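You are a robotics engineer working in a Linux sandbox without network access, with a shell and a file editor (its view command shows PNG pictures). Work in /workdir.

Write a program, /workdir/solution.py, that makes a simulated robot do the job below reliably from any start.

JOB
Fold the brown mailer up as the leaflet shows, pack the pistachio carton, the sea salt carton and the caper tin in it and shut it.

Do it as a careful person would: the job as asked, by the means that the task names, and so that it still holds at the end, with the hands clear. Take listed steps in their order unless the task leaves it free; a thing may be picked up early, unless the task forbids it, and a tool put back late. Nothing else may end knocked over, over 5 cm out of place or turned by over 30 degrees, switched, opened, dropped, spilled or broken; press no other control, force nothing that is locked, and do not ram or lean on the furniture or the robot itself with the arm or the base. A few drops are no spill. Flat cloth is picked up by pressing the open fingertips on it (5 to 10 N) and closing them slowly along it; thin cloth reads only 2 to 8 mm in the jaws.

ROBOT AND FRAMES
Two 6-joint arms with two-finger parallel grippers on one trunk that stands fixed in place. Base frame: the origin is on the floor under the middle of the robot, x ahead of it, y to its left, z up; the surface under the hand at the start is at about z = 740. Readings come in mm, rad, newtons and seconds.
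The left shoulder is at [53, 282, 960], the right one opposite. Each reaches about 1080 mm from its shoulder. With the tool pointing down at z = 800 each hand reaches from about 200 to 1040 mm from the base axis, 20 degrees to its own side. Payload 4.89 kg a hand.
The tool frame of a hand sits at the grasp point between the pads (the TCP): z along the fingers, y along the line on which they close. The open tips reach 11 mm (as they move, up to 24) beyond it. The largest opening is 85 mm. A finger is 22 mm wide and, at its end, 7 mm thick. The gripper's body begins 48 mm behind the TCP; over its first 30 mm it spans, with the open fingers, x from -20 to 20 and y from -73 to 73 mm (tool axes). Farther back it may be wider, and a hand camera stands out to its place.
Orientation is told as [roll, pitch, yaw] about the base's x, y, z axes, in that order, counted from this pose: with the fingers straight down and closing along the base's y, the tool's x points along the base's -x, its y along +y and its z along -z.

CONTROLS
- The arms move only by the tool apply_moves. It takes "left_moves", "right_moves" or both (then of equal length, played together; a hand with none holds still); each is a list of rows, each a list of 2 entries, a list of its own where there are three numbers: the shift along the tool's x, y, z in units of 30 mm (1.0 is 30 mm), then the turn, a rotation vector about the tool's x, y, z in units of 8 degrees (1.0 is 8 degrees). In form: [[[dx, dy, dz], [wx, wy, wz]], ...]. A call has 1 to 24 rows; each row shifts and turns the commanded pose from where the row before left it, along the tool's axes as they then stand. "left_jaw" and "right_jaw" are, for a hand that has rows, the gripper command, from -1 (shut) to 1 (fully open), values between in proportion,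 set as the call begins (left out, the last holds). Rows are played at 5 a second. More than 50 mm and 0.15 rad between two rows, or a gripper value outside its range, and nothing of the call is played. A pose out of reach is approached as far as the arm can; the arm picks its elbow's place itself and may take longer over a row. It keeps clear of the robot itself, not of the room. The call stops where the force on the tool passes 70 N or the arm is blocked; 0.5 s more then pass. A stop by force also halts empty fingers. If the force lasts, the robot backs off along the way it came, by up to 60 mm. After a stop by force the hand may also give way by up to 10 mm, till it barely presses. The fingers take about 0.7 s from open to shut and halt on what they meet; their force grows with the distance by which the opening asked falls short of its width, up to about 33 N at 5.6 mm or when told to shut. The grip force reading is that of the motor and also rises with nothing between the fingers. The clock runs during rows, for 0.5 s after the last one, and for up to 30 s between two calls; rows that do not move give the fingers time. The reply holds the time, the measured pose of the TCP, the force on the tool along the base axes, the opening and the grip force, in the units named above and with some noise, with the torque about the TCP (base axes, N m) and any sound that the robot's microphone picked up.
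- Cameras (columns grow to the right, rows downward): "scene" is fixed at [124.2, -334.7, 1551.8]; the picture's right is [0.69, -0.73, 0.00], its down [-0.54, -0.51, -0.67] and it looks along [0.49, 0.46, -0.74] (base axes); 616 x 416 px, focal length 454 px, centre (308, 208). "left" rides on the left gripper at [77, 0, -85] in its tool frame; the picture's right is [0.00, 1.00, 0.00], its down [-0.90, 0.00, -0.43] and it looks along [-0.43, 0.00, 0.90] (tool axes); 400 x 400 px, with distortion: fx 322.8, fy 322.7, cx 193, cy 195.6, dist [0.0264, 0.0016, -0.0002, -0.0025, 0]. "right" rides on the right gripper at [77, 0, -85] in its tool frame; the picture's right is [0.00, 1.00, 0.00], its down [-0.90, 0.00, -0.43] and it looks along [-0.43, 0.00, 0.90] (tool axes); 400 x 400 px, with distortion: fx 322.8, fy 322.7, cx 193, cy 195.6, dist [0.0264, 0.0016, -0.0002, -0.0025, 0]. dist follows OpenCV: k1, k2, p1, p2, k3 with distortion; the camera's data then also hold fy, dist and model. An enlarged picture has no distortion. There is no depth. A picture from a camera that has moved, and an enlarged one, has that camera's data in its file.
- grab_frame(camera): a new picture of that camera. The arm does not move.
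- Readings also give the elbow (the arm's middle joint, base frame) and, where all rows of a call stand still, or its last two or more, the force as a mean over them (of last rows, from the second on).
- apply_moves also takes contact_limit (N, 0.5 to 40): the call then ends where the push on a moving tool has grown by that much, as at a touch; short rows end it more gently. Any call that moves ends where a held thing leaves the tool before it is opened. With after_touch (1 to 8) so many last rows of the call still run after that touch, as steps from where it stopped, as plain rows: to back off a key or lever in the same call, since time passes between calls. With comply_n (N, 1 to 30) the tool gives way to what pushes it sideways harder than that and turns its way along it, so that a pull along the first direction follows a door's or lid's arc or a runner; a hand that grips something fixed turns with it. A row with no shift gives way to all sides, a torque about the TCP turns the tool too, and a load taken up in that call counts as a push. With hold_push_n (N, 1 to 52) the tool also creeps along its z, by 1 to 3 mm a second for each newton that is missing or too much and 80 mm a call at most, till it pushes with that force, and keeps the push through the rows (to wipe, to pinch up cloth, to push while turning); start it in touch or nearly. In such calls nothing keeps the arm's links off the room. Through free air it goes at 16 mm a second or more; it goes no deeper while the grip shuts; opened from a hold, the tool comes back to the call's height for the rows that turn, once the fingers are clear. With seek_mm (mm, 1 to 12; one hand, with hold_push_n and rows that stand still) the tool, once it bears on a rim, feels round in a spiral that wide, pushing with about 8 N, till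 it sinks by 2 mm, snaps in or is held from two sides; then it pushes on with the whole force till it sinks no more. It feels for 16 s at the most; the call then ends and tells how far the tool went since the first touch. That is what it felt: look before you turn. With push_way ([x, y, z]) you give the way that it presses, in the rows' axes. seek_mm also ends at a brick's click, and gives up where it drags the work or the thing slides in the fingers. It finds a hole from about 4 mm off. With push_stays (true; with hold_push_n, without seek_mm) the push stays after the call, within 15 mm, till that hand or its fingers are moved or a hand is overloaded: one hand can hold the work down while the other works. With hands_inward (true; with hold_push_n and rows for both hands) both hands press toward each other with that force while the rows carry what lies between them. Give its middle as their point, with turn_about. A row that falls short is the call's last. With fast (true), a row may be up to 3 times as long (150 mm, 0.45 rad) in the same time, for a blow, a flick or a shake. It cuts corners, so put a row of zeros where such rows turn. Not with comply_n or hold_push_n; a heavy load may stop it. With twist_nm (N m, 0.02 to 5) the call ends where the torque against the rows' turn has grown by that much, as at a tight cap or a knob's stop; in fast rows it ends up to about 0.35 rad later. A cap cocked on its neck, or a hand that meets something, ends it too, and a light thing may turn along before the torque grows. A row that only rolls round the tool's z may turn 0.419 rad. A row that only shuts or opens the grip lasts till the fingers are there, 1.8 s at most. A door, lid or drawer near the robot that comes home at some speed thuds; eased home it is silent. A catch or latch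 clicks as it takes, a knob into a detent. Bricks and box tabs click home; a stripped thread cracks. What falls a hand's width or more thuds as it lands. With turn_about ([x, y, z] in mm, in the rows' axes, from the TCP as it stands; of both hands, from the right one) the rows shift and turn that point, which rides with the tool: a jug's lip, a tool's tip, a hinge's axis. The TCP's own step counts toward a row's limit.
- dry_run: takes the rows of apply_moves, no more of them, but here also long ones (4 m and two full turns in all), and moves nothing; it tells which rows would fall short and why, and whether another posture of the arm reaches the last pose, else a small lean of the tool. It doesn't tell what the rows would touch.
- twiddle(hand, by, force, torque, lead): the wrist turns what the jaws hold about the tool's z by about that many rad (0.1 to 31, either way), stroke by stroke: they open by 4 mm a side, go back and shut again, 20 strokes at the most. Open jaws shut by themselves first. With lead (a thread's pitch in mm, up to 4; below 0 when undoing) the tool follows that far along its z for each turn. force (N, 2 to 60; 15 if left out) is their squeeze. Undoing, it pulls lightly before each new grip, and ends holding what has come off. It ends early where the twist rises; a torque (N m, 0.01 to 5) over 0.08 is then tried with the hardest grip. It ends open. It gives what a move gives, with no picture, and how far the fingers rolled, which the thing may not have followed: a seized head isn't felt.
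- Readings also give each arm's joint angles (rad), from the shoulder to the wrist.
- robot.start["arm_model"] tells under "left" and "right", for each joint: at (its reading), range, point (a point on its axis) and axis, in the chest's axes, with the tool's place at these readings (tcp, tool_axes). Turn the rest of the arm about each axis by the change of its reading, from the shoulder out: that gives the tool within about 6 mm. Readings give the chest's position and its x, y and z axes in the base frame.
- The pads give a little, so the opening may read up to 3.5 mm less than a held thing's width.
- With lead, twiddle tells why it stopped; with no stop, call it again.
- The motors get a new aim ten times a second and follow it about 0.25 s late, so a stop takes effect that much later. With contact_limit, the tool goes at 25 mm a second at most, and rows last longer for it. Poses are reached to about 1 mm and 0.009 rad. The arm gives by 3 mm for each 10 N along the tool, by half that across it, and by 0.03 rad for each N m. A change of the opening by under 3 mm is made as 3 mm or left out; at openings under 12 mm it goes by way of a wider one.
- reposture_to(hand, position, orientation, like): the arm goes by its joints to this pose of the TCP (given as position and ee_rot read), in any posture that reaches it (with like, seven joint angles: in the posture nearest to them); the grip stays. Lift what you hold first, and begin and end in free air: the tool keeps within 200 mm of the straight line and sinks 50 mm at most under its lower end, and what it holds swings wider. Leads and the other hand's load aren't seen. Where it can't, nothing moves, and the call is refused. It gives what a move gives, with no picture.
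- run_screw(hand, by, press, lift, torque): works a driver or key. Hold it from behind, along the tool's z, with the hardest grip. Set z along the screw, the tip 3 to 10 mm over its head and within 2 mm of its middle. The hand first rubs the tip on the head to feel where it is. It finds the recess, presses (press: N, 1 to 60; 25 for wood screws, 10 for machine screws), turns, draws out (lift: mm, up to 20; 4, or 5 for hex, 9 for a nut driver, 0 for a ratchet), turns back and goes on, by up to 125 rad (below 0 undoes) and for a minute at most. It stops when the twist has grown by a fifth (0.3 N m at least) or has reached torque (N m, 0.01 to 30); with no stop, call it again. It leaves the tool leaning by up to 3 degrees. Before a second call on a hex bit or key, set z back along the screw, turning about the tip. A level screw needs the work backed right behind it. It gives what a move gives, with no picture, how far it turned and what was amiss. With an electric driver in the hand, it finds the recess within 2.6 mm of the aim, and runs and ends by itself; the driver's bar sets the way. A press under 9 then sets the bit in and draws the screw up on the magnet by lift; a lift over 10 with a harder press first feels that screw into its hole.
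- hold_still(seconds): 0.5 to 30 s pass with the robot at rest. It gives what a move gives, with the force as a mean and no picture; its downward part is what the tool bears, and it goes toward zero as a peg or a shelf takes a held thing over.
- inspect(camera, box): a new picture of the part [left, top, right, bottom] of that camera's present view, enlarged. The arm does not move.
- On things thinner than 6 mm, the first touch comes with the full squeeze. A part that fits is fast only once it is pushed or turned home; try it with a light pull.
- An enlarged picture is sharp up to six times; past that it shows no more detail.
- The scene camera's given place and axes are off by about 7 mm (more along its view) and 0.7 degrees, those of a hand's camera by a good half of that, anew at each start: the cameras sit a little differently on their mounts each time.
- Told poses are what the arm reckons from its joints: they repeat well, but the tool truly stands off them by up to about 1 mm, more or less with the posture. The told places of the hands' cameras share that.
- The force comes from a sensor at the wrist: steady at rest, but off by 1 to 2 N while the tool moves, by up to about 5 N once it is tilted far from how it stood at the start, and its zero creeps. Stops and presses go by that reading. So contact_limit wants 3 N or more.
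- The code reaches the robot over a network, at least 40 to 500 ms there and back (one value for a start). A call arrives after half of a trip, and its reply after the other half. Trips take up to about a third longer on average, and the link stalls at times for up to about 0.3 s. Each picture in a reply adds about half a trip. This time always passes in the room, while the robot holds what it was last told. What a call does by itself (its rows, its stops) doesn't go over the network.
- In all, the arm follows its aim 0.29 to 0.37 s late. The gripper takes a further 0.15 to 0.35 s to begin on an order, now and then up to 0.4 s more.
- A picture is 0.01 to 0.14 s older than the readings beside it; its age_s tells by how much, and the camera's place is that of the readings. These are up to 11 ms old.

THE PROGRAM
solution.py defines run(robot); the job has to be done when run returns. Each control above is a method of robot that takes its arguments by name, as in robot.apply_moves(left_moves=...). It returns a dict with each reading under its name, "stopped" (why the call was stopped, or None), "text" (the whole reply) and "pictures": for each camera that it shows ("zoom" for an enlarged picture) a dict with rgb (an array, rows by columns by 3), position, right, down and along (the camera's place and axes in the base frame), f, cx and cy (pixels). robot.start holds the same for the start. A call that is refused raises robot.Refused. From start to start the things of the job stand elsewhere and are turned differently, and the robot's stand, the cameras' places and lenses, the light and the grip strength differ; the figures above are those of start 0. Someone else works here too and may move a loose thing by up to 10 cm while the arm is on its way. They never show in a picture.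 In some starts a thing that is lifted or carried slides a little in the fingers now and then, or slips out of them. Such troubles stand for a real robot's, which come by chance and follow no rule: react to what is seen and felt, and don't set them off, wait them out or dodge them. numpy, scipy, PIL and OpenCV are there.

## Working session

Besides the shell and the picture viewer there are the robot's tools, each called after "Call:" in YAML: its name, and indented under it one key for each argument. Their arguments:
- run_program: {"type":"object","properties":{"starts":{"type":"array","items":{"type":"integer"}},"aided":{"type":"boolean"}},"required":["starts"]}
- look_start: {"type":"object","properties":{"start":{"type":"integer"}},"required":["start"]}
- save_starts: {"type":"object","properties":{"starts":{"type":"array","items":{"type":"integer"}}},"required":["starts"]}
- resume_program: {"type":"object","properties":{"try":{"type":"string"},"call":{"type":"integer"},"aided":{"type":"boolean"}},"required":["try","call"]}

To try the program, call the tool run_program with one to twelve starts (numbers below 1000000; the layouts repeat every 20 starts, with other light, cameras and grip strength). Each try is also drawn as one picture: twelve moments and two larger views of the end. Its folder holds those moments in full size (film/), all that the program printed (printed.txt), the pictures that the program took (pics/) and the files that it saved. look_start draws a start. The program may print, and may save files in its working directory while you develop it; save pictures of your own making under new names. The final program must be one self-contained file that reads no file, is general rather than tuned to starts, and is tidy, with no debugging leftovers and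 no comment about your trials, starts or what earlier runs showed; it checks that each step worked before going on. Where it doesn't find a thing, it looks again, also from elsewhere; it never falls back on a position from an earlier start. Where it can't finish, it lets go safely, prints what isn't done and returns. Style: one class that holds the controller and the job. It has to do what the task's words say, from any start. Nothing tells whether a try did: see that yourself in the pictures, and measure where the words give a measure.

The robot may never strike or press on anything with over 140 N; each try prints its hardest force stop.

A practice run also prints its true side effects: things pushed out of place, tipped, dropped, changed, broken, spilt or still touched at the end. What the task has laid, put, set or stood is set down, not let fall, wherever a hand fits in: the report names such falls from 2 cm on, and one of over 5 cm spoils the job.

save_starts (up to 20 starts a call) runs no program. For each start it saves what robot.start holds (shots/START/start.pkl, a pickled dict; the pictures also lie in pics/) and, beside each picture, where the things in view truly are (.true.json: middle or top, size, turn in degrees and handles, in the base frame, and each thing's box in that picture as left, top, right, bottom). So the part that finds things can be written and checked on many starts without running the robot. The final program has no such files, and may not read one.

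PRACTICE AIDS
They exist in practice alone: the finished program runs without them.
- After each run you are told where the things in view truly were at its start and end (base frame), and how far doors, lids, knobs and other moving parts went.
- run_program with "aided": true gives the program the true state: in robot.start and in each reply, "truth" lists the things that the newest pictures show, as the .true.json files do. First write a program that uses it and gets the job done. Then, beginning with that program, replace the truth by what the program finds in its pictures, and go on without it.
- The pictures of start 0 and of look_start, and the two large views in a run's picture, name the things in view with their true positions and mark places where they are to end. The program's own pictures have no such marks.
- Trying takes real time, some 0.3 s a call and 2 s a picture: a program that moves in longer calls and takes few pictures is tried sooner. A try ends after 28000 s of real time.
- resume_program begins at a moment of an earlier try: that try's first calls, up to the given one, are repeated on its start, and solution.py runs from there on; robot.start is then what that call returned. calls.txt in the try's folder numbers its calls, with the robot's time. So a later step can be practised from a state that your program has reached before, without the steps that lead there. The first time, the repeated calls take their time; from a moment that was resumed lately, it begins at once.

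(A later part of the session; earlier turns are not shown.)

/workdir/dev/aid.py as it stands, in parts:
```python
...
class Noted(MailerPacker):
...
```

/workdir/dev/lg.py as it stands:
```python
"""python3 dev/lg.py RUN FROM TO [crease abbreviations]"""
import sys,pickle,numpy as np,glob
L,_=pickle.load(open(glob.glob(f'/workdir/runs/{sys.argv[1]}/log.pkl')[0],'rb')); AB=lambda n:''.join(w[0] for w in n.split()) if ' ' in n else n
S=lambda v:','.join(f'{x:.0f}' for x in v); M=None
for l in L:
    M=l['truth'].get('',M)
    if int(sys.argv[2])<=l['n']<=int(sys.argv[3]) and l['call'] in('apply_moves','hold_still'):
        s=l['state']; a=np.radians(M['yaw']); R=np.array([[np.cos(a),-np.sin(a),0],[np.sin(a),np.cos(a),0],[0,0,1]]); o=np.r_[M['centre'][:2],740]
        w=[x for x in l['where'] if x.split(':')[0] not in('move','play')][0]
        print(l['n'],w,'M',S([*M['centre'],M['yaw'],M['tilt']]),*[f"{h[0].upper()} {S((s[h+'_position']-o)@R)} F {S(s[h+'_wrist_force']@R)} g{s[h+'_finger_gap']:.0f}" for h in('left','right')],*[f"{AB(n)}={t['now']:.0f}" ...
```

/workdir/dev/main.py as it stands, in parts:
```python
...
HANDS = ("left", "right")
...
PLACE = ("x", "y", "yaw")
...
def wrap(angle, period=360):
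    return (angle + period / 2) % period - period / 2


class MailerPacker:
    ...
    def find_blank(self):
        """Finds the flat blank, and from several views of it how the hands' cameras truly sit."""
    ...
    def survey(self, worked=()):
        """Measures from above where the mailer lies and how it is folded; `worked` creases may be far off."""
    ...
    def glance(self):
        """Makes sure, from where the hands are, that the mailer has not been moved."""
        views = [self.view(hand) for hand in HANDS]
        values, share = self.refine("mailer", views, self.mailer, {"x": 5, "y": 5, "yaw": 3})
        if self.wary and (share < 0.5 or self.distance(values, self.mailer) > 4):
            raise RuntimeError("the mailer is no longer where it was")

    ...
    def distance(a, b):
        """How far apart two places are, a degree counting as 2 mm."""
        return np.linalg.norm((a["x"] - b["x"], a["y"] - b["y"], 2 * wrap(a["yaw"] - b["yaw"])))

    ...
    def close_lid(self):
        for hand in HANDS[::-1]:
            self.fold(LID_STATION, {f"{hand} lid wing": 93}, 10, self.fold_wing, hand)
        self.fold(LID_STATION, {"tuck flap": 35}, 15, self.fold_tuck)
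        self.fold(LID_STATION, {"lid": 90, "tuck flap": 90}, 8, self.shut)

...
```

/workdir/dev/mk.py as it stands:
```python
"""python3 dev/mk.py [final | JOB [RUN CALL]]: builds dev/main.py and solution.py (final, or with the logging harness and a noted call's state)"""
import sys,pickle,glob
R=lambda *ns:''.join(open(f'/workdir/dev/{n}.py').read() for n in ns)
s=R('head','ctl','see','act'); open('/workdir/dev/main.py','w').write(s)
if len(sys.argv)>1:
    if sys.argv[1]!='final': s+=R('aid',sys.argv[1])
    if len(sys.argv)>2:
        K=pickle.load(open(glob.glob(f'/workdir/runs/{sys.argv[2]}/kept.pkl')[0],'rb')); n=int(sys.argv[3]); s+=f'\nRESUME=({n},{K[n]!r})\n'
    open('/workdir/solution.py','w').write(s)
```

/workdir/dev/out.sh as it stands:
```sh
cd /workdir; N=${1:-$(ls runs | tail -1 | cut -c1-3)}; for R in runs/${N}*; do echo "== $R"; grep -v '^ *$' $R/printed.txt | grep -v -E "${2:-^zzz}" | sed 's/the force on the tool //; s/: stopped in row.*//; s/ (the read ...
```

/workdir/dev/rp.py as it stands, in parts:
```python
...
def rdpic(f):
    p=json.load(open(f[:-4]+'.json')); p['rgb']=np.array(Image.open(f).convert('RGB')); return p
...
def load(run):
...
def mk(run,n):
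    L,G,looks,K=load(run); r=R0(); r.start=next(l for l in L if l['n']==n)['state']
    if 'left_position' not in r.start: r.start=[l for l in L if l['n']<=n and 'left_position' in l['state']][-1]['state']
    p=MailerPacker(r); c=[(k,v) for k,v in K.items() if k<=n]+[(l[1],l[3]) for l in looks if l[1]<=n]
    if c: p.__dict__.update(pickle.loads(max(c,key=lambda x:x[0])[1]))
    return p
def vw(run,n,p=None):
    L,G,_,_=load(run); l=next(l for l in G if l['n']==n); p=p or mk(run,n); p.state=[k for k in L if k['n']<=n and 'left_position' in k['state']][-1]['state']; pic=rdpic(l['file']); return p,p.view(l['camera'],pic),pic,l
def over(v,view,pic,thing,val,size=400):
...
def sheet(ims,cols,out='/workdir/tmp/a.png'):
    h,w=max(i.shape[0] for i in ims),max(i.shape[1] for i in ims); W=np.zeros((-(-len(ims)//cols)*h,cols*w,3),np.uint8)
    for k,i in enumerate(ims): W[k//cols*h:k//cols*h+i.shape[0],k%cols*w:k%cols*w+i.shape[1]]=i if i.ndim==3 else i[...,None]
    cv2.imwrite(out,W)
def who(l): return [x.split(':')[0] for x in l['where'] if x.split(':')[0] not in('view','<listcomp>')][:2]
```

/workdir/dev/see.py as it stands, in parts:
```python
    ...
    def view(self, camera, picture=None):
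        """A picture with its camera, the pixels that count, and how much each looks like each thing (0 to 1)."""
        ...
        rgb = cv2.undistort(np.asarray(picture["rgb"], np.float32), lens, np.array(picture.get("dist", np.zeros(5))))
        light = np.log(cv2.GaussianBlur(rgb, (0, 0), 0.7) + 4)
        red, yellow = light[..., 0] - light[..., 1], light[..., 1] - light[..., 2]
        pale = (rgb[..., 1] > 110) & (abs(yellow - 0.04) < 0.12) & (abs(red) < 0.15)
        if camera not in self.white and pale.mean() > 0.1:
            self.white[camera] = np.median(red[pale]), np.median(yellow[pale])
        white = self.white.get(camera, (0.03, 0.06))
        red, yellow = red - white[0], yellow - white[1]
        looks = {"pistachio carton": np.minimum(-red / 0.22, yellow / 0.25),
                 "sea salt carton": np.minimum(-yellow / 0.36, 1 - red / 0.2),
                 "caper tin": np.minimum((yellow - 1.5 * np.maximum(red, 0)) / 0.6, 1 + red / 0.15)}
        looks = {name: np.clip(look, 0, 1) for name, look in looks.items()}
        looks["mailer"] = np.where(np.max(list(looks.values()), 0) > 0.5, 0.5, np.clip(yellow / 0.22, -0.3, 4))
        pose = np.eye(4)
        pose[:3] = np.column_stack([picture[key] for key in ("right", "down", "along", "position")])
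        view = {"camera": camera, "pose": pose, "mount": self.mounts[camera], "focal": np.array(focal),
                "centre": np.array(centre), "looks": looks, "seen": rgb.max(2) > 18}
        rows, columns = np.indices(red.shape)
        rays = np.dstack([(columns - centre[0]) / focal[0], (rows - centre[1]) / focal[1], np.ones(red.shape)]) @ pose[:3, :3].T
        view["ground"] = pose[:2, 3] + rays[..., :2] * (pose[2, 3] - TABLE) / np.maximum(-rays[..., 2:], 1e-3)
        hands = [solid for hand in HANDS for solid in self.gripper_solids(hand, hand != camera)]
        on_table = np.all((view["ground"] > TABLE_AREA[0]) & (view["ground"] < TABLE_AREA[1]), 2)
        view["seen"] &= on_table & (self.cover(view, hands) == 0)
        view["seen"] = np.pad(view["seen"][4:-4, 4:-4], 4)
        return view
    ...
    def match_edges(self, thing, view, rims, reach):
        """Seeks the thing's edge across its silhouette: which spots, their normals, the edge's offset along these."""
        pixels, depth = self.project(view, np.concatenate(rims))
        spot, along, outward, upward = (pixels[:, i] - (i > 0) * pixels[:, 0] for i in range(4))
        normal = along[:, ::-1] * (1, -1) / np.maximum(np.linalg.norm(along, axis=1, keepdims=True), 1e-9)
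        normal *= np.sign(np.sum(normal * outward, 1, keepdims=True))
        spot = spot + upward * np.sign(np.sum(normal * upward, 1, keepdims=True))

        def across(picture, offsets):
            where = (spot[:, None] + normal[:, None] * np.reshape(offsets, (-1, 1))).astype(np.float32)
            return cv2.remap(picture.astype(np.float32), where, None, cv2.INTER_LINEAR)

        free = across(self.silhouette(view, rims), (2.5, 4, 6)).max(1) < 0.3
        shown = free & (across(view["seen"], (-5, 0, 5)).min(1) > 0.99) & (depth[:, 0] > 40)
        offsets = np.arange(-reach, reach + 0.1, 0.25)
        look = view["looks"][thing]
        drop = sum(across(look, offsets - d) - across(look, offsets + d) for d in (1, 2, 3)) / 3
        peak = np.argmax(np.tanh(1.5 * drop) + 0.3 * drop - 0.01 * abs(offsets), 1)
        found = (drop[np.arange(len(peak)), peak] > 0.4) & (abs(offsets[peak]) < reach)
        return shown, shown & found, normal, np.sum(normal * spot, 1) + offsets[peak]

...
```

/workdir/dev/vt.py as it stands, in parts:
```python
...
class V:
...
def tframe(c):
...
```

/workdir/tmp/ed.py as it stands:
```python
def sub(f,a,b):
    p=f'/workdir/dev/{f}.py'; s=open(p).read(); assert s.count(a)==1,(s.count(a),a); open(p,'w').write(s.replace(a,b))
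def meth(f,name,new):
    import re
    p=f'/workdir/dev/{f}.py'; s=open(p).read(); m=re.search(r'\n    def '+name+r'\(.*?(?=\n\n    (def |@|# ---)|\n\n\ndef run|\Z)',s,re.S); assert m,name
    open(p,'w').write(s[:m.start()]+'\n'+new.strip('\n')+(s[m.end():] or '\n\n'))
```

View /workdir/tmp/a.png

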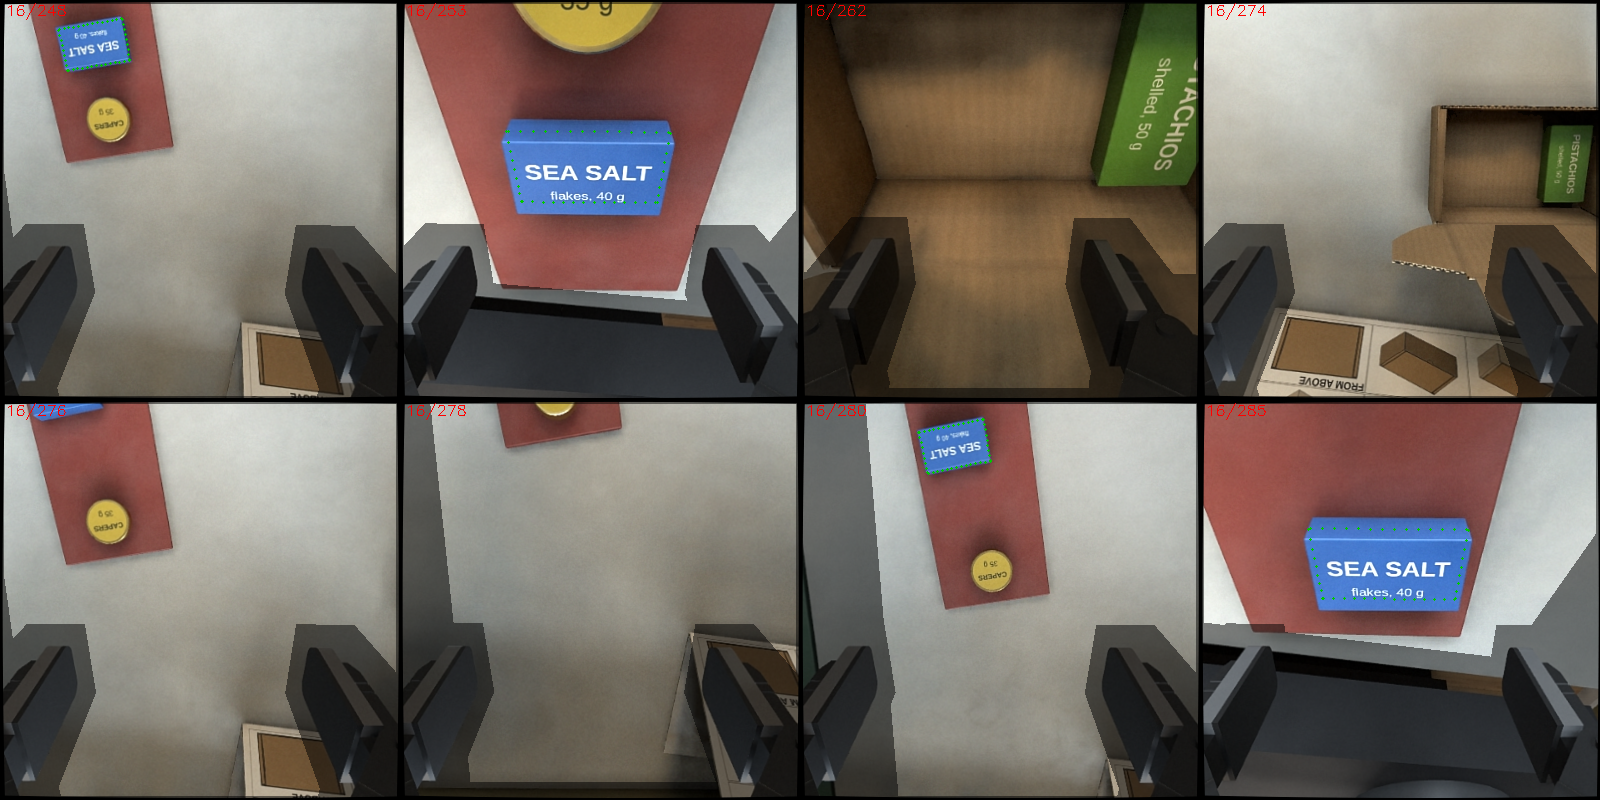

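```bash
cd /workdir
cat > dev/j8.py <<'E'
def job(p):
    note=p.note; seen={}
    def limited(tag):
        note(tag); seen[tag]=seen.get(tag,0)+1
        if seen[tag]>=2: raise ValueError('enough')
    Noted.note=lambda s,tag:limited(tag)
    p.close_lid()
E
python3 dev/mk.py j8 031_start15 315; for r in 15 5; do python3 dev/lg.py 031_start$r 200 310 pc ssc ct | grep -E "pinch:" | cut -c1-170; done; python3 - <<'E'
import pickle
L,_=pickle.load(open('/workdir/runs/031_start15/log.pkl','rb'))
for l in L:
    if l['n'] in (238,239,274,275,299,300): print(l['n'],l['state']['right_finger_gap'],l['state']['right_grasp_force'])
L,_=pickle.load(open('/workdir/runs/031_start16/log.pkl','rb'))
for l in L:
    if l['n'] in (256,257,288,289): print(l['n'],l['state']['right_finger_gap'],l['state']['right_grasp_force'])
E
python3 dev/lg.py 031_start15 228 238 pc | cut -c1-170
```

```text
220 pinch:234 M 546,318,742,-91,0 L -242,-14,311 F 0,2,1 g85 R 35,-64,62 F -0,-0,1 g3 ct@662,81,18/0 pc@564,214,19/0 ssc@611,150,18/0 
238 pinch:234 M 519,201,741,-90,0 L -242,-10,311 F 1,2,-0 g85 R 451,230,34 F 0,-0,0 g49 ct@546,96,18/0 pc@452,231,19/0 ssc@497,166,18/0 
274 pinch:234 M 520,202,741,-90,0 L -243,-12,311 F 0,2,0 g85 R 501,162,29 F 0,-0,3 g74 ct@547,95,18/0 pc@-62,-3,14/0 ssc@499,165,18/0 
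299 pinch:234 M 520,202,741,-90,0 L -243,-11,310 F 0,1,-0 g85 R 547,90,33 F -0,0,1 g51 ct@547,95,18/0 pc@-62,-3,14/0 ssc@21,28,13/0 
203 pinch:234 M 548,320,742,-91,0 L -241,-14,310 F -0,-0,1 g85 R 36,-64,62 F -0,-0,0 g3 ct@422,89,18/0 pc@529,-37,19/0 ssc@477,24,18/0 
218 pinch:234 M 520,201,741,-90,0 L -242,-10,310 F 0,0,1 g85 R 407,-20,33 F -0,-0,-0 g50 ct@304,110,18/0 pc@409,-19,19/0 ssc@358,44,18/0 
253 pinch:234 M 520,202,741,-90,0 L -243,-10,311 F 0,0,1 g85 R 362,42,29 F -0,0,2 g74 ct@305,110,18/0 pc@-63,0,14/0 ssc@360,45,18/0 
238 49.3 16.6
239 49.3 16.6
274 73.9 13.4
275 73.9 13.3
299 51.3 17.1
300 51.3 16.6
256 71.3 0.0
257 71.3 0.0
288 74.5 10.0
289 74.5 9.8
228 find_good:775 M 519,201,741,-90,0 L -242,-10,310 F 1,2,1 g85 R 391,-17,321 F -1,-0,0 g85 pc@451,231,19/0 
231 travel:230 M 519,201,741,-90,0 L -242,-10,311 F -0,2,1 g85 R 452,252,68 F 0,0,0 g85 pc@451,231,19/0 
234 travel:230 M 519,201,741,-90,0 L -242,-10,310 F 1,2,0 g85 R 450,231,92 F -1,-0,-0 g85 pc@451,231,19/0 
236 pick:818 M 519,201,741,-90,0 L -242,-10,311 F 1,2,-0 g85 R 451,231,59 F 0,-1,0 g74 pc@451,231,19/0 
237 pick:819 M 519,201,741,-90,0 L -242,-10,311 F 1,2,-0 g85 R 451,230,33 F -0,0,-0 g74 pc@451,231,19/0 
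238 pinch:234 M 519,201,741,-90,0 L -242,-10,311 F 1,2,-0 g85 R 451,230,34 F 0,-0,0 g49 pc@452,231,19/0 
```

Call:
resume_program:
  try: "031_start15"
  call: 315
  aided: true

```text
start 15: the program ran to its end; ended at 859 s after 42 calls; force stops 0; side effects: none; picture: runs/032_start15/film.png
truly, at the start (base frame, mm): brown mailer middle [557.0, 102.0, 741.0], turned -73.0 degrees; pistachio carton middle [750.0, -250.0, 759.0], turned 122.0 degrees; brown mailer inside top [561.0, 104.0, 743.0], turned -73.0 degrees; sea salt carton middle [685.0, -296.0, 758.0], turned 125.0 degrees; caper tin middle [615.0, -345.0, 758.0], turned 125.0 degrees; red parts board middle [685.0, -296.0, 744.0], turned 125.0 degrees; brown mailer front wall middle [464.0, 74.0, 741.0], turned to 0.0 degrees (shut 90.0, open 0.0); salt shaker middle [595.0, -640.0, 771.0], turned 90.0 degrees; brown mailer back wall middle [651.0, 131.0, 741.0], turned to -0.0 degrees (shut 90.0, open 0.0); vinegar cruet middle [675.0, -640.0, 785.0], turned 90.0 degrees; brown mailer left outer wall middle [517.0, 234.0, 741.0], turned to 0.0 degrees (shut 90.0, open 0.0); oil cruet middle [515.0, -640.0, 785.0], turned 90.0 degrees; brown mailer left front ear middle [427.0, 197.0, 741.0], turned to -0.0 degrees (shut 90.0, open 0.0); brown mailer left back ear middle [612.0, 254.0, 741.0], turned to 0.0 degrees (shut 90.0, open 0.0); brown mailer right outer wall middle [597.0, -29.0, 741.0], turned to 0.0 degrees (shut 90.0, open 0.0); brown mailer left wall top middle [506.0, 270.0, 741.0], turned to 0.0 degrees (shut 90.0, open 0.0)
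truly, at the end (base frame, mm): brown mailer middle [516.0, 202.0, 741.0], turned -90.0 degrees; pistachio carton middle [514.0, 264.0, 754.0], turned -179.0 degrees; brown mailer inside top [520.0, 202.0, 743.0], turned -90.0 degrees; sea salt carton middle [544.0, 181.0, 753.0], turned 90.0 degrees; caper tin middle [490.0, 180.0, 753.0], turned 125.0 degrees; brown mailer tuck flap middle [587.0, 202.0, 965.0], turned to 1.0 degrees (shut 90.0, open 0.0); brown mailer right lid wing middle [559.0, 113.0, 874.0], turned to 97.8 degrees (shut 90.0, open 0.0); brown mailer left lid wing middle [583.0, 320.0, 873.0], turned to 0.0 degrees (shut 90.0, open 0.0); brown mailer lid middle [584.0, 202.0, 872.0], turned to -1.5 degrees (shut 90.0, open 0.0); brown mailer left wall top middle [515.0, 302.0, 810.0], turned to 84.6 degrees (shut 90.0, open 0.0); brown mailer right wall top middle [516.0, 102.0, 810.0], turned to 86.6 degrees (shut 90.0, open 0.0); brown mailer right outer wall middle [516.0, 98.0, 776.0], turned to 89.6 degrees (shut 90.0, open 0.0); brown mailer left outer wall middle [515.0, 305.0, 776.0], turned to 89.6 degrees (shut 90.0, open 0.0); brown mailer left inner wall middle [515.0, 298.0, 777.0], turned to 94.7 degrees (shut 90.0, open 0.0); brown mailer right inner wall middle [516.0, 105.0, 776.0], turned to 92.8 degrees (shut 90.0, open 0.0); brown mailer left back ear middle [551.0, 302.0, 775.0], turned to 89.6 degrees (shut 90.0, open 0.0)
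truly, parts that move: brown mailer front wall turns from 90 (shut) to 0 (open) degrees: 0 at the start, 0 to 155 on the way, 89.7 at the end; brown mailer back wall turns from 90 (shut) to 0 (open) degrees: -0 at the start, -0 to 154 on the way, 89 at the end; brown mailer left outer wall turns from 90 (shut) to 0 (open) degrees: 0 at the start, 0 to 90.5 on the way, 89.6 at the end; brown mailer left front ear turns from 90 (shut) to 0 (open) degrees: -0 at the start, -58.9 to 163.8 on the way, 89.6 at the end; brown mailer left back ear turns from 90 (shut) to 0 (open) degrees: 0 at the start, -52 to 162.6 on the way, 89.6 at the end; brown mailer right outer wall turns from 90 (shut) to 0 (open) degrees: 0 at the start, 0 to 90.5 on the way, 89.6 at the end; brown mailer left wall top turns from 90 (shut) to 0 (open) degrees: 0 at the start, -0.4 to 99.7 on the way, 84.6 at the end; brown mailer right wall top turns from 90 (shut) to 0 (open) degrees: 0 at the start, -0.5 to 96.8 on the way, 86.6 at the end
```

```bash
cd /workdir && sh dev/out.sh; cat > tmp/t.py <<'E'
import sys; sys.path.insert(0,'/workdir/dev')
from rp import *
ims=[]
L,G,looks,K=load('032_start15')
for l in G:
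    if who(l)[0]=='lookout':
        p,v,pic,l=vw('032_start15',l['n']); m=pickle.loads(K[min(k for k in K if k>=l['n'])])['mailer']; ims.append(over(p,v,pic,'mailer',m,700))
sheet(ims[:2],2)
E
python3 tmp/t.py
```

```text
== runs/032_start15
#335 fold_wing_righ M=518,202,-90 liw=95(saw 90) low=90 lwt=85(saw 90) rbe=90 riw=93 rlw=92(saw 81) row=90(saw 96) rwt=87;#357 fold_wing_righ lbe=90(saw 114) rlw=98;enough;
```

View /workdir/tmp/a.png

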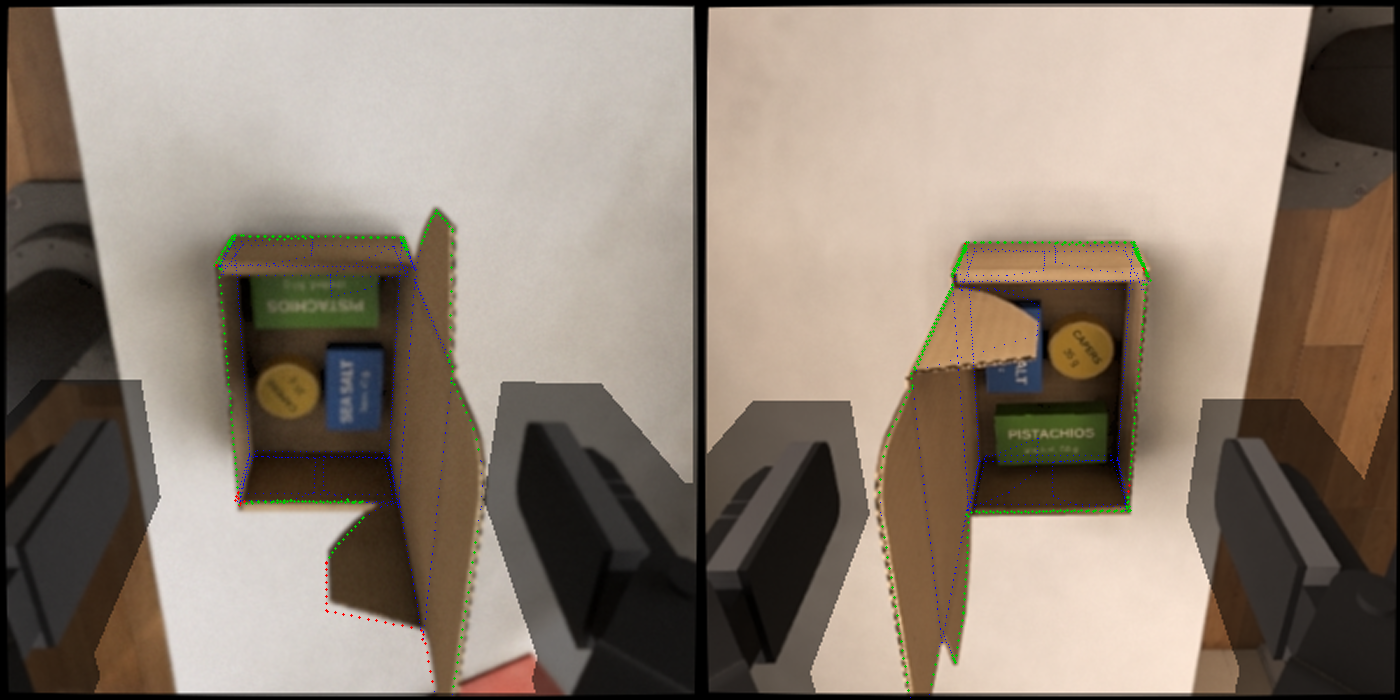

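```bash
cd /workdir && cat > tmp/t.py <<'E'
import sys; sys.path.insert(0,'/workdir/dev')
from rp import *
ims=[]
L,G,looks,K=load('032_start15')
p,v,pic,l=vw('032_start15',334); m=pickle.loads(K[335])['mailer']
tr={**m,**{n:t['now'] for n,t in l['all'].items() if 'now' in t}}
print({k:(round(m[k]),round(tr[k])) for k in m})
ims=[over(p,v,pic,'mailer',tr,1200)[600:1200,300:900],cv2.resize(np.clip((v['looks']['mailer']+.3)*80,0,255).astype(np.uint8),(1200,1200))[600:1200,300:900]]
sheet(ims,2)
print(p.mounts,p.white)
for y in range(336,360,2): print(y,pic['rgb'][y,215],v['looks']['mailer'][y,215].round(2),end='; ')
E
python3 tmp/t.py
```

```text
{'floor': (0, 0), 'front wall': (91, 90), 'back wall': (88, 89), 'lid': (1, -1), 'tuck flap': (-1, 1), 'left front ear': (87, 90), 'left back ear': (115, 90), 'left lid wing': (0, 0), 'left outer wall': (91, 90), 'left wall top': (90, 85), 'left inner wall': (90, 95), 'right front ear': (87, 90), 'right back ear': (92, 90), 'right lid wing': (81, 92), 'right outer wall': (96, 90), 'right wall top': (90, 87), 'right inner wall': (90, 93), 'x': (517, 517), 'y': (202, 202), 'yaw': (-90, -90), 'z': (0, 0)}
{'left': array([ 2.74,  3.21, -3.25, -0.07,  0.07, -0.45]), 'right': array([ 1.81, -0.99, -7.08, -0.01,  0.18,  0.16]), 'scene': array([0., 0., 0., 0., 0., 0.])} {'scene': (np.float32(0.019917011), np.float32(0.05393982)), 'right': (np.float32(0.101426125), np.float32(0.08988762)), 'left': (np.float32(0.04852581), np.float32(0.0526042))}
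336 [64 48 29] 1.7; 338 [64 49 31] 1.69; 340 [65 50 32] 1.68; 342 [68 52 33] 1.56; 344 [69 52 35] 1.51; 346 [66 49 31] 1.57; 348 [65 48 31] 1.48; 350 [75 57 40] 0.73; 352 [130 114  99] 0.11; 354 [198 189 179] -0.06; 356 [205 199 193] -0.12; 358 [207 200 194] -0.12; 
```

View /workdir/tmp/a.png

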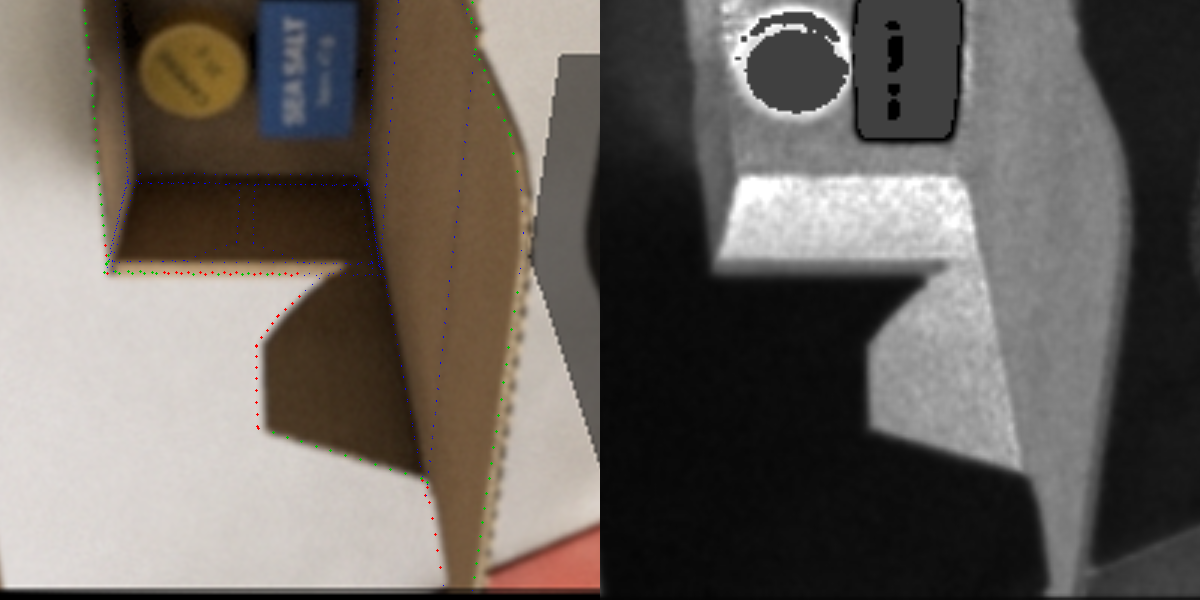

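```bash
cd /workdir && cat > dev/ev.py <<'E'
"""python3 dev/ev.py RUNS... : re-run find_blank + all surveys offline, report errors"""
import os; os.environ['OMP_NUM_THREADS']=os.environ['OPENBLAS_NUM_THREADS']='1'
import sys; sys.path.insert(0,'/workdir/dev')
from rp import *
import time
cv2.setNumThreads(1)
exec(open('/workdir/dev/vt.py').read().split("    return im\n")[1])
AB=lambda n:''.join(w[0] for w in n.split()) if ' ' in n else n
def feeder(p,run,n):
    L,G,_,_=load(run); q=[l['n'] for l in G if l['n']>n]
    def lookout(*a):
        if len(q)<2 or who(next(l for l in G if l['n']==q[0]))[0]!='lookout': raise RuntimeError('more pics')
        return [vw(run,q.pop(0),p)[1] for _ in range(2)]
    p.lookout=lookout
def one(chain):
    out=[]; cal=None
    for run in chain.split('+'):
        L,G,looks,K=load(run)
        if cal is None:
            p=mk(run,0); p.robot.start=dict(p.robot.start,pictures={c:rdpic(f'/workdir/runs/{run}/pics/000_{c}.png') for c in('scene','right','left')}); feeder(p,run,0); p.find_blank(); cal=(p.mounts,p.white)
            out.append((run,9,'found',dict(zip(PLACE,wrap(np.array([p.mailer[k] for k in PLACE])-tframe(L[9]['all'])))),[m.round(1) for m in p.mounts.values()][:2]))
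        for kind,n,a,b in looks:
            p=mk(run,n); p.__dict__.update(pickle.loads(b)); p.mounts,p.white=cal; sh=[]; rf=p.refine
            def refine(*a,**k): r=rf(*a,**k); sh.append(r); return r
            p.refine=refine
            if kind=='glance':
                if 'G' not in FL: continue
                q=[l['n'] for l in G if l['n']>n]; V=[vw(run,k,p)[1] for k in q[:2]]; p.view=lambda h:V.pop(0); p.wary=False; p.glance()
                out.append((run,n,'glance',{'gd':p.distance(sh[-1][0],p.mailer)},sh[-1][1])); continue
            feeder(p,run,n); fix(p,a)
            try: p.survey(*a)
            except RuntimeError as e: out.append((run,n,'LOST',{},sh[-1][1])); continue
            c={}
            for l in L:
                if n<l['n']<=n+3: c.update(l['truth'])
            e={AB(k):p.mailer[k]-t['now'] for k,t in c.items() if 'now' in t and not k.endswith(('top','inner wall')) and (k in a[0] or 'ear' not in k)}
            if '' in c: e.update(zip(PLACE,wrap(np.array([p.mailer[k] for k in PLACE])-tframe(c))))
            out.append((run,n,','.join(map(AB,a[0])),e,sh[-1][1]))
    return out
def fix(p,a):
    for w in('front','back'):
        if p.mailer[w+' wall']>60:
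            for h in HANDS:
                if p.mailer[f'{h} {w} ear']<40: p.mailer[f'{h} {w} ear']=-30
            p.mailer[w+' wall']=min(p.mailer[w+' wall'],93)
FL=[a for a in sys.argv[1:] if len(a)==1]
if __name__=='__main__':
    from multiprocessing import Pool
    t=time.time(); R=sum(Pool(2).map(one,[a for a in sys.argv[1:] if len(a)>1],1),[]); E={}
    for run,n,tag,e,sh in R:
        for k,v in e.items(): E.setdefault(k[1:] if len(k)==3 and k[0] in 'lr' and k!='lid' else k,[]).append(v)
        bad={k:round(float(v),1) for k,v in e.items() if abs(v)>(2 if k in PLACE else 3.5 if k=='gd' else 12 if k.endswith('e') else 6)}
        if tag=='found':
            if 'M' in FL: print(run,sh)
        elif bad or tag=='LOST' or sh<(0.55 if tag=='glance' else 0.75): print(run[1:3]+'/'+run[9:],n,tag,bad,round(sh,2),end='; ')
    print(); print(' '.join(f'{k}:{np.mean(v):.1f}±{np.std(v):.1f}' for k,v in E.items()),'share',np.percentile([r[4] for r in R if r[2] not in('found','glance')],(0,10,50)).round(2),f'{time.time()-t:.0f}s')
E
echo "031_start15+032_start15 031_start16 031_start18 031_start4 031_start5 031_start11" > tmp/runs.txt; python3 dev/ev.py M $(cat tmp/runs.txt)
```

```text
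031_start15 [array([ 2.7,  3.2, -3.3, -0.1,  0.1, -0.4]), array([ 1.8, -1. , -7.1, -0. ,  0.2,  0.2])]
31/15 91 rbe,rfe {'tf': 12.3} 0.88; 31/15 105 lbe,lfe {'lbe': 28.4} 0.97; 31/15 224  {'row': 6.3} 0.98; 31/15 251  {'row': 6.1} 0.98; 31/15 334  {'tf': -18.2, 'y': -2.7, 'yaw': -179.4} 0.69; 31/15 341  {'tf': -60.7, 'llw': -35.0, 'rlw': 14.2, 'lid': 18.8, 'yaw': -179.3} 0.7; 31/15 355 LOST {} 0.48; 32/15 332 rlw {'rlw': -11.3, 'row': 6.7} 0.93; 32/15 354 rlw {'row': 6.8} 0.95; 031_start16 [array([-3.7,  1.8,  5.5, -0.2, -0.1,  0.2]), array([ 1.2,  1.3, -1. , -0.1, -0.1, -0.2])]
31/16 91 rbe,rfe {'tf': 14.5} 0.85; 031_start18 [array([-4.8,  0.4,  0.9,  0.2, -0.3, -0.2]), array([ 1.4,  0.8,  1.4, -0.5,  0.2,  0.3])]
31/18 103  {'tf': 6.6, 'rlw': -7.0, 'llw': -8.0} 0.81; 31/18 117 rbe,rfe {'tf': 8.4, 'rlw': -6.9, 'llw': -9.2} 0.81; 31/18 131 lbe,lfe {'tf': 27.8} 0.75; 31/18 150 low {'tf': 22.5} 0.74; 31/18 169 row {'tf': 23.5} 0.76; 31/18 192 row {'tf': 40.4, 'llw': 12.8, 'lid': -14.3} 0.78; 31/18 203 row {'tf': 38.0, 'rlw': 13.2, 'llw': 13.0, 'lid': -8.8} 0.84; 31/18 226 low {'tf': 36.1, 'rlw': 13.7, 'llw': 13.2} 0.77; 31/18 238  {'tf': 33.8, 'llw': 11.9, 'rlw': 12.0} 0.84; 31/18 261  {'tf': 33.1, 'llw': 11.4, 'rlw': 11.9} 0.84; 31/18 273  {'tf': 34.4, 'llw': 11.5, 'rlw': 12.4} 0.84; 31/18 296  {'tf': 33.4, 'llw': 11.8, 'rlw': 12.3} 0.85; 31/18 306  {'tf': 33.5, 'rlw': 12.2, 'llw': 11.2} 0.84; 31/18 316  {'tf': 34.1, 'rlw': 12.3, 'llw': 11.4} 0.84; 31/18 326  {'tf': 32.7, 'llw': 11.3, 'rlw': 11.9} 0.83; 031_start4 [array([ 1.9,  0.8,  7.7,  0. , -0.1,  0.2]), array([ 0.5,  2.6,  3.4, -0.2, -0. , -0. ])]
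31/4 116  {'tf': 6.9, 'rlw': -6.5, 'llw': -6.6} 0.82; 31/4 130 rbe,rfe {'rbe': 25.6} 0.95; 031_start5 [array([-3.6,  1.1,  7.5, -0. ,  0.2,  0.1]), array([-0.9, -1.3,  6.7,  0. , -0.3, -0.7])]
31/5 74 bw {'tf': 11.5, 'llw': -6.8, 'lid': -7.9} 0.74; 31/5 100 rbe,rfe {'rbe': 14.8} 0.96; 031_start11 [array([-0.7, -2.2, -0.4, -0.3, -0.1,  0.1]), array([ 2.3, -5.5, -2.8, -0.3,  0. , -0.1])]

x:-0.0±0.5 y:-0.3±0.5 yaw:-3.0±23.2 bw:-0.5±1.3 lw:0.4±4.9 fw:0.2±0.9 lid:1.6±3.3 ow:2.1±2.1 tf:3.3±13.6 be:7.6±9.5 fe:2.2±2.4 share [0.48 0.79 0.95] 54s
```

```bash
cd /workdir && cat > tmp/t.py <<'E'
import sys; sys.path.insert(0,'/workdir/dev')
from rp import *
ims=[];lk=[]
for r,n in (('18',105),('18',106),('18',263),('5',77)):
    r='031_start'+r; L,G,looks,K=load(r)
    p,v,pic,l=vw(r,n); m=pickle.loads(K[min(k for k in K if k>=n)])['mailer']
    tr={**m,**{n:t['now'] for n,t in l['all'].items() if 'now' in t}}
    ims+=[over(p,v,pic,'mailer',tr,400)]; lk+=[cv2.resize(np.clip((v['looks']['mailer']+.3)*80,0,255).astype(np.uint8),(400,400))]
sheet(ims+lk,4)
E
python3 tmp/t.py
```

```text
(no output)
```

View /workdir/tmp/a.png

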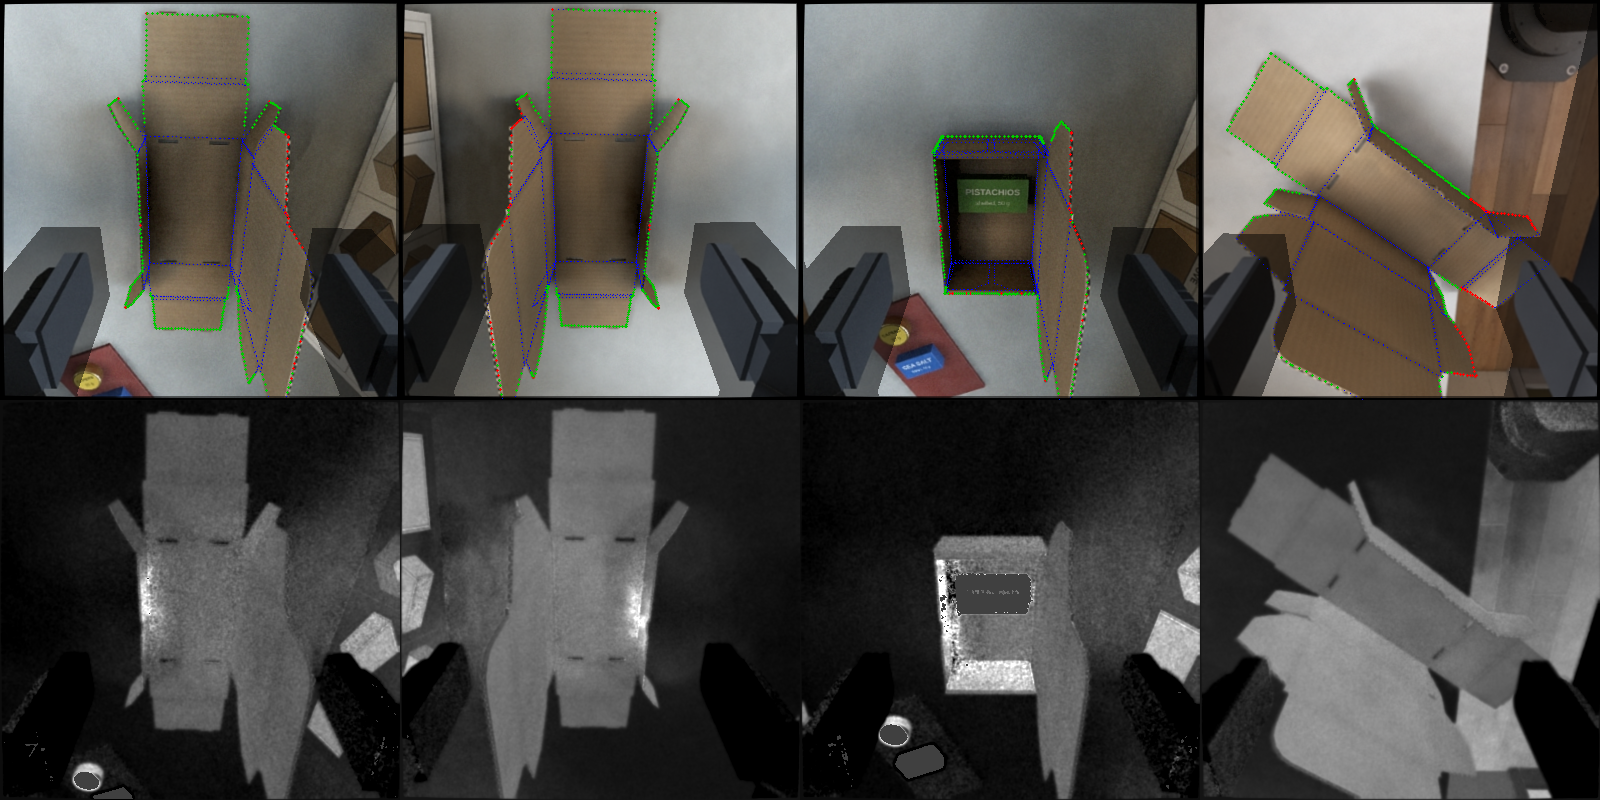

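```bash
cd /workdir/tmp && cp ../dev/see.py see_031.py && cp ../dev/act.py act_031.py && cat > e1.py <<'E'
from ed import *
sub('see','''        looks = {"pistachio carton": np.minimum(-red / 0.22, yellow / 0.25),''','''        looks = {"pistachio carton": np.minimum(-red / 0.22, yellow / 0.25),''')
sub('see','''np.minimum((yellow - 1.5 * np.maximum(red, 0)) / 0.6, 1 + red / 0.15)}''','''np.minimum((yellow - 1.5 * np.maximum(red, 0) - 0.1) / 0.22, 1 + red / 0.1)}''')
sub('see','''        looks["mailer"] = np.where(np.max(list(looks.values()), 0) > 0.5, 0.5, np.clip(yellow / 0.22, -0.3, 4))''',
'''        brown = np.clip(np.minimum(yellow / 0.2, (red + yellow) / 0.4), -0.3, 4)
        looks["mailer"] = np.where(np.max(list(looks.values()), 0) > 0.8, 0.55, brown)''')
sub('see','''"centre": np.array(centre), "looks": looks, "seen": rgb.max(2) > 18}''','''"centre": np.array(centre), "looks": looks, "shade": np.exp(light / 2), "seen": rgb.max(2) > 18}''')
sub('see','''        peak = np.argmax(np.tanh(1.5 * drop) + 0.3 * drop - 0.01 * abs(offsets), 1)
        found = (drop[np.arange(len(peak)), peak] > 0.4) & (abs(offsets[peak]) < reach)
''','''        step = np.linalg.norm(across(view["shade"], offsets - 1) - across(view["shade"], offsets + 1), axis=2)
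        strength = np.tanh(2 * drop) * np.sqrt(step) * (1 - 0.3 * np.clip(across(look, offsets + 2), 0, 1.5))
        peak = np.argmax(strength - 0.015 * abs(offsets), 1)
        found = (strength[np.arange(len(peak)), peak] > 0.3) & (abs(offsets[peak]) < reach)
''')
E
python3 e1.py; cd ..;  python3 dev/ev.py M $(cat tmp/runs.txt)
```

```text
031_start15 [array([ 2.3,  4.4, -2. ,  0.1,  0.1, -0.4]), array([ 3. , -0.1, -5.7,  0.1,  0.1,  0.1])]
31/15 77  {'tf': 18.9} 0.8; 31/15 91 rbe,rfe {'tf': 11.8} 0.91; 31/15 334  {'tf': -18.2, 'x': -27.5, 'y': -3.2, 'yaw': 179.5} 0.68; 31/15 341  {'tf': -21.9, 'llw': -11.5, 'rlw': 14.6, 'lid': 7.2, 'yaw': -179.3} 0.75; 31/15 355 LOST {} 0.52; 32/15 332 rlw {'row': 6.4} 0.98; 031_start16 [array([-4. ,  2.9,  6.2, -0.1, -0. ,  0.2]), array([ 1.4,  2.2,  0.1,  0. , -0.1, -0.3])]
31/16 40 fw {'fw': 10.4} 0.9; 31/16 65 bw {'lid': -45.7} 0.65; 31/16 77  {'tf': 8.1, 'rlw': -7.5, 'llw': -6.3} 0.81; 31/16 91 rbe,rfe {'tf': 13.0} 0.89; 31/16 166 row {'tf': -12.1} 0.86; 031_start18 [array([-4.4,  0.2,  2.1,  0.2, -0.3, -0.2]), array([ 2. ,  2.1,  2.2, -0.3,  0.1,  0.2])]
31/18 103  {'rlw': -8.5, 'llw': -11.2} 0.85; 31/18 117 rbe,rfe {'tf': 7.7, 'rlw': -7.6, 'llw': -8.8} 0.84; 31/18 131 lbe,lfe {'tf': 25.0} 0.76; 31/18 150 low {'tf': 27.9} 0.79; 31/18 169 row {'tf': 25.7} 0.79; 31/18 192 row {'tf': 24.0} 0.77; 31/18 203 row {'tf': 40.9, 'rlw': 14.8, 'llw': 14.3, 'lid': -10.3} 0.84; 31/18 226 low {'tf': 34.9, 'rlw': 13.5, 'llw': 12.6} 0.85; 31/18 238  {'tf': 35.7, 'llw': 12.5, 'rlw': 12.9} 0.87; 31/18 261  {'tf': 34.3, 'llw': 12.5, 'rlw': 12.4} 0.88; 31/18 273  {'tf': 36.6, 'llw': 12.9, 'rlw': 13.0} 0.87; 31/18 296  {'tf': 35.2, 'llw': 12.7, 'rlw': 12.8} 0.88; 31/18 306  {'tf': 35.0, 'rlw': 13.3, 'llw': 12.7} 0.87; 31/18 316  {'tf': 35.5, 'rlw':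 13.1, 'llw': 12.7} 0.87; 31/18 326  {'tf': 34.9, 'llw': 12.1, 'rlw': 13.0} 0.88; 031_start4 [array([ 1.9,  1.2,  9. ,  0.1, -0.2,  0.1]), array([ 0.5,  3.9,  4. , -0.1, -0. , -0.1])]
031_start5 [array([-4. ,  2.1,  8.2,  0.1,  0.3,  0.2]), array([ 0.3, -0.3,  7.8,  0.1, -0.5, -0.7])]
031_start11 [array([-1.1, -1.1,  0.4, -0.2, -0.1,  0.1]), array([ 2.7, -4. , -1.9, -0.2, -0. , -0.1])]
31/11 90  {'tf': 23.1} 0.81; 
x:-0.3±2.6 y:-0.4±0.6 yaw:0.1±23.4 bw:0.2±0.8 lw:0.6±4.3 fw:0.2±2.2 lid:0.1±4.8 ow:0.4±0.8 tf:4.8±12.2 be:1.4±1.5 fe:1.5±1.7 share [0.52 0.81 0.98] 53s
```

```bash
cd /workdir && cat > tmp/t.py <<'E'
import sys; sys.path.insert(0,'/workdir/dev')
from rp import *
ims=[];lk=[]
for r,n in (('18',105),('18',106),('11',92),('11',93),('15',79),('15',80)):
    r='031_start'+r; L,G,looks,K=load(r)
    p,v,pic,l=vw(r,n); m=pickle.loads(K[min(k for k in K if k>=n)])['mailer']
    tr={**m,**{n:t['now'] for n,t in l['all'].items() if 'now' in t}}
    s=np.s_[250:1000,600:860] if l['camera']=='left' else np.s_[250:1000,120:380]
    ims+=[over(p,v,pic,'mailer',tr,1000)[s]]
sheet(ims,6)
E
python3 tmp/t.py
```

```text
(no output)
```

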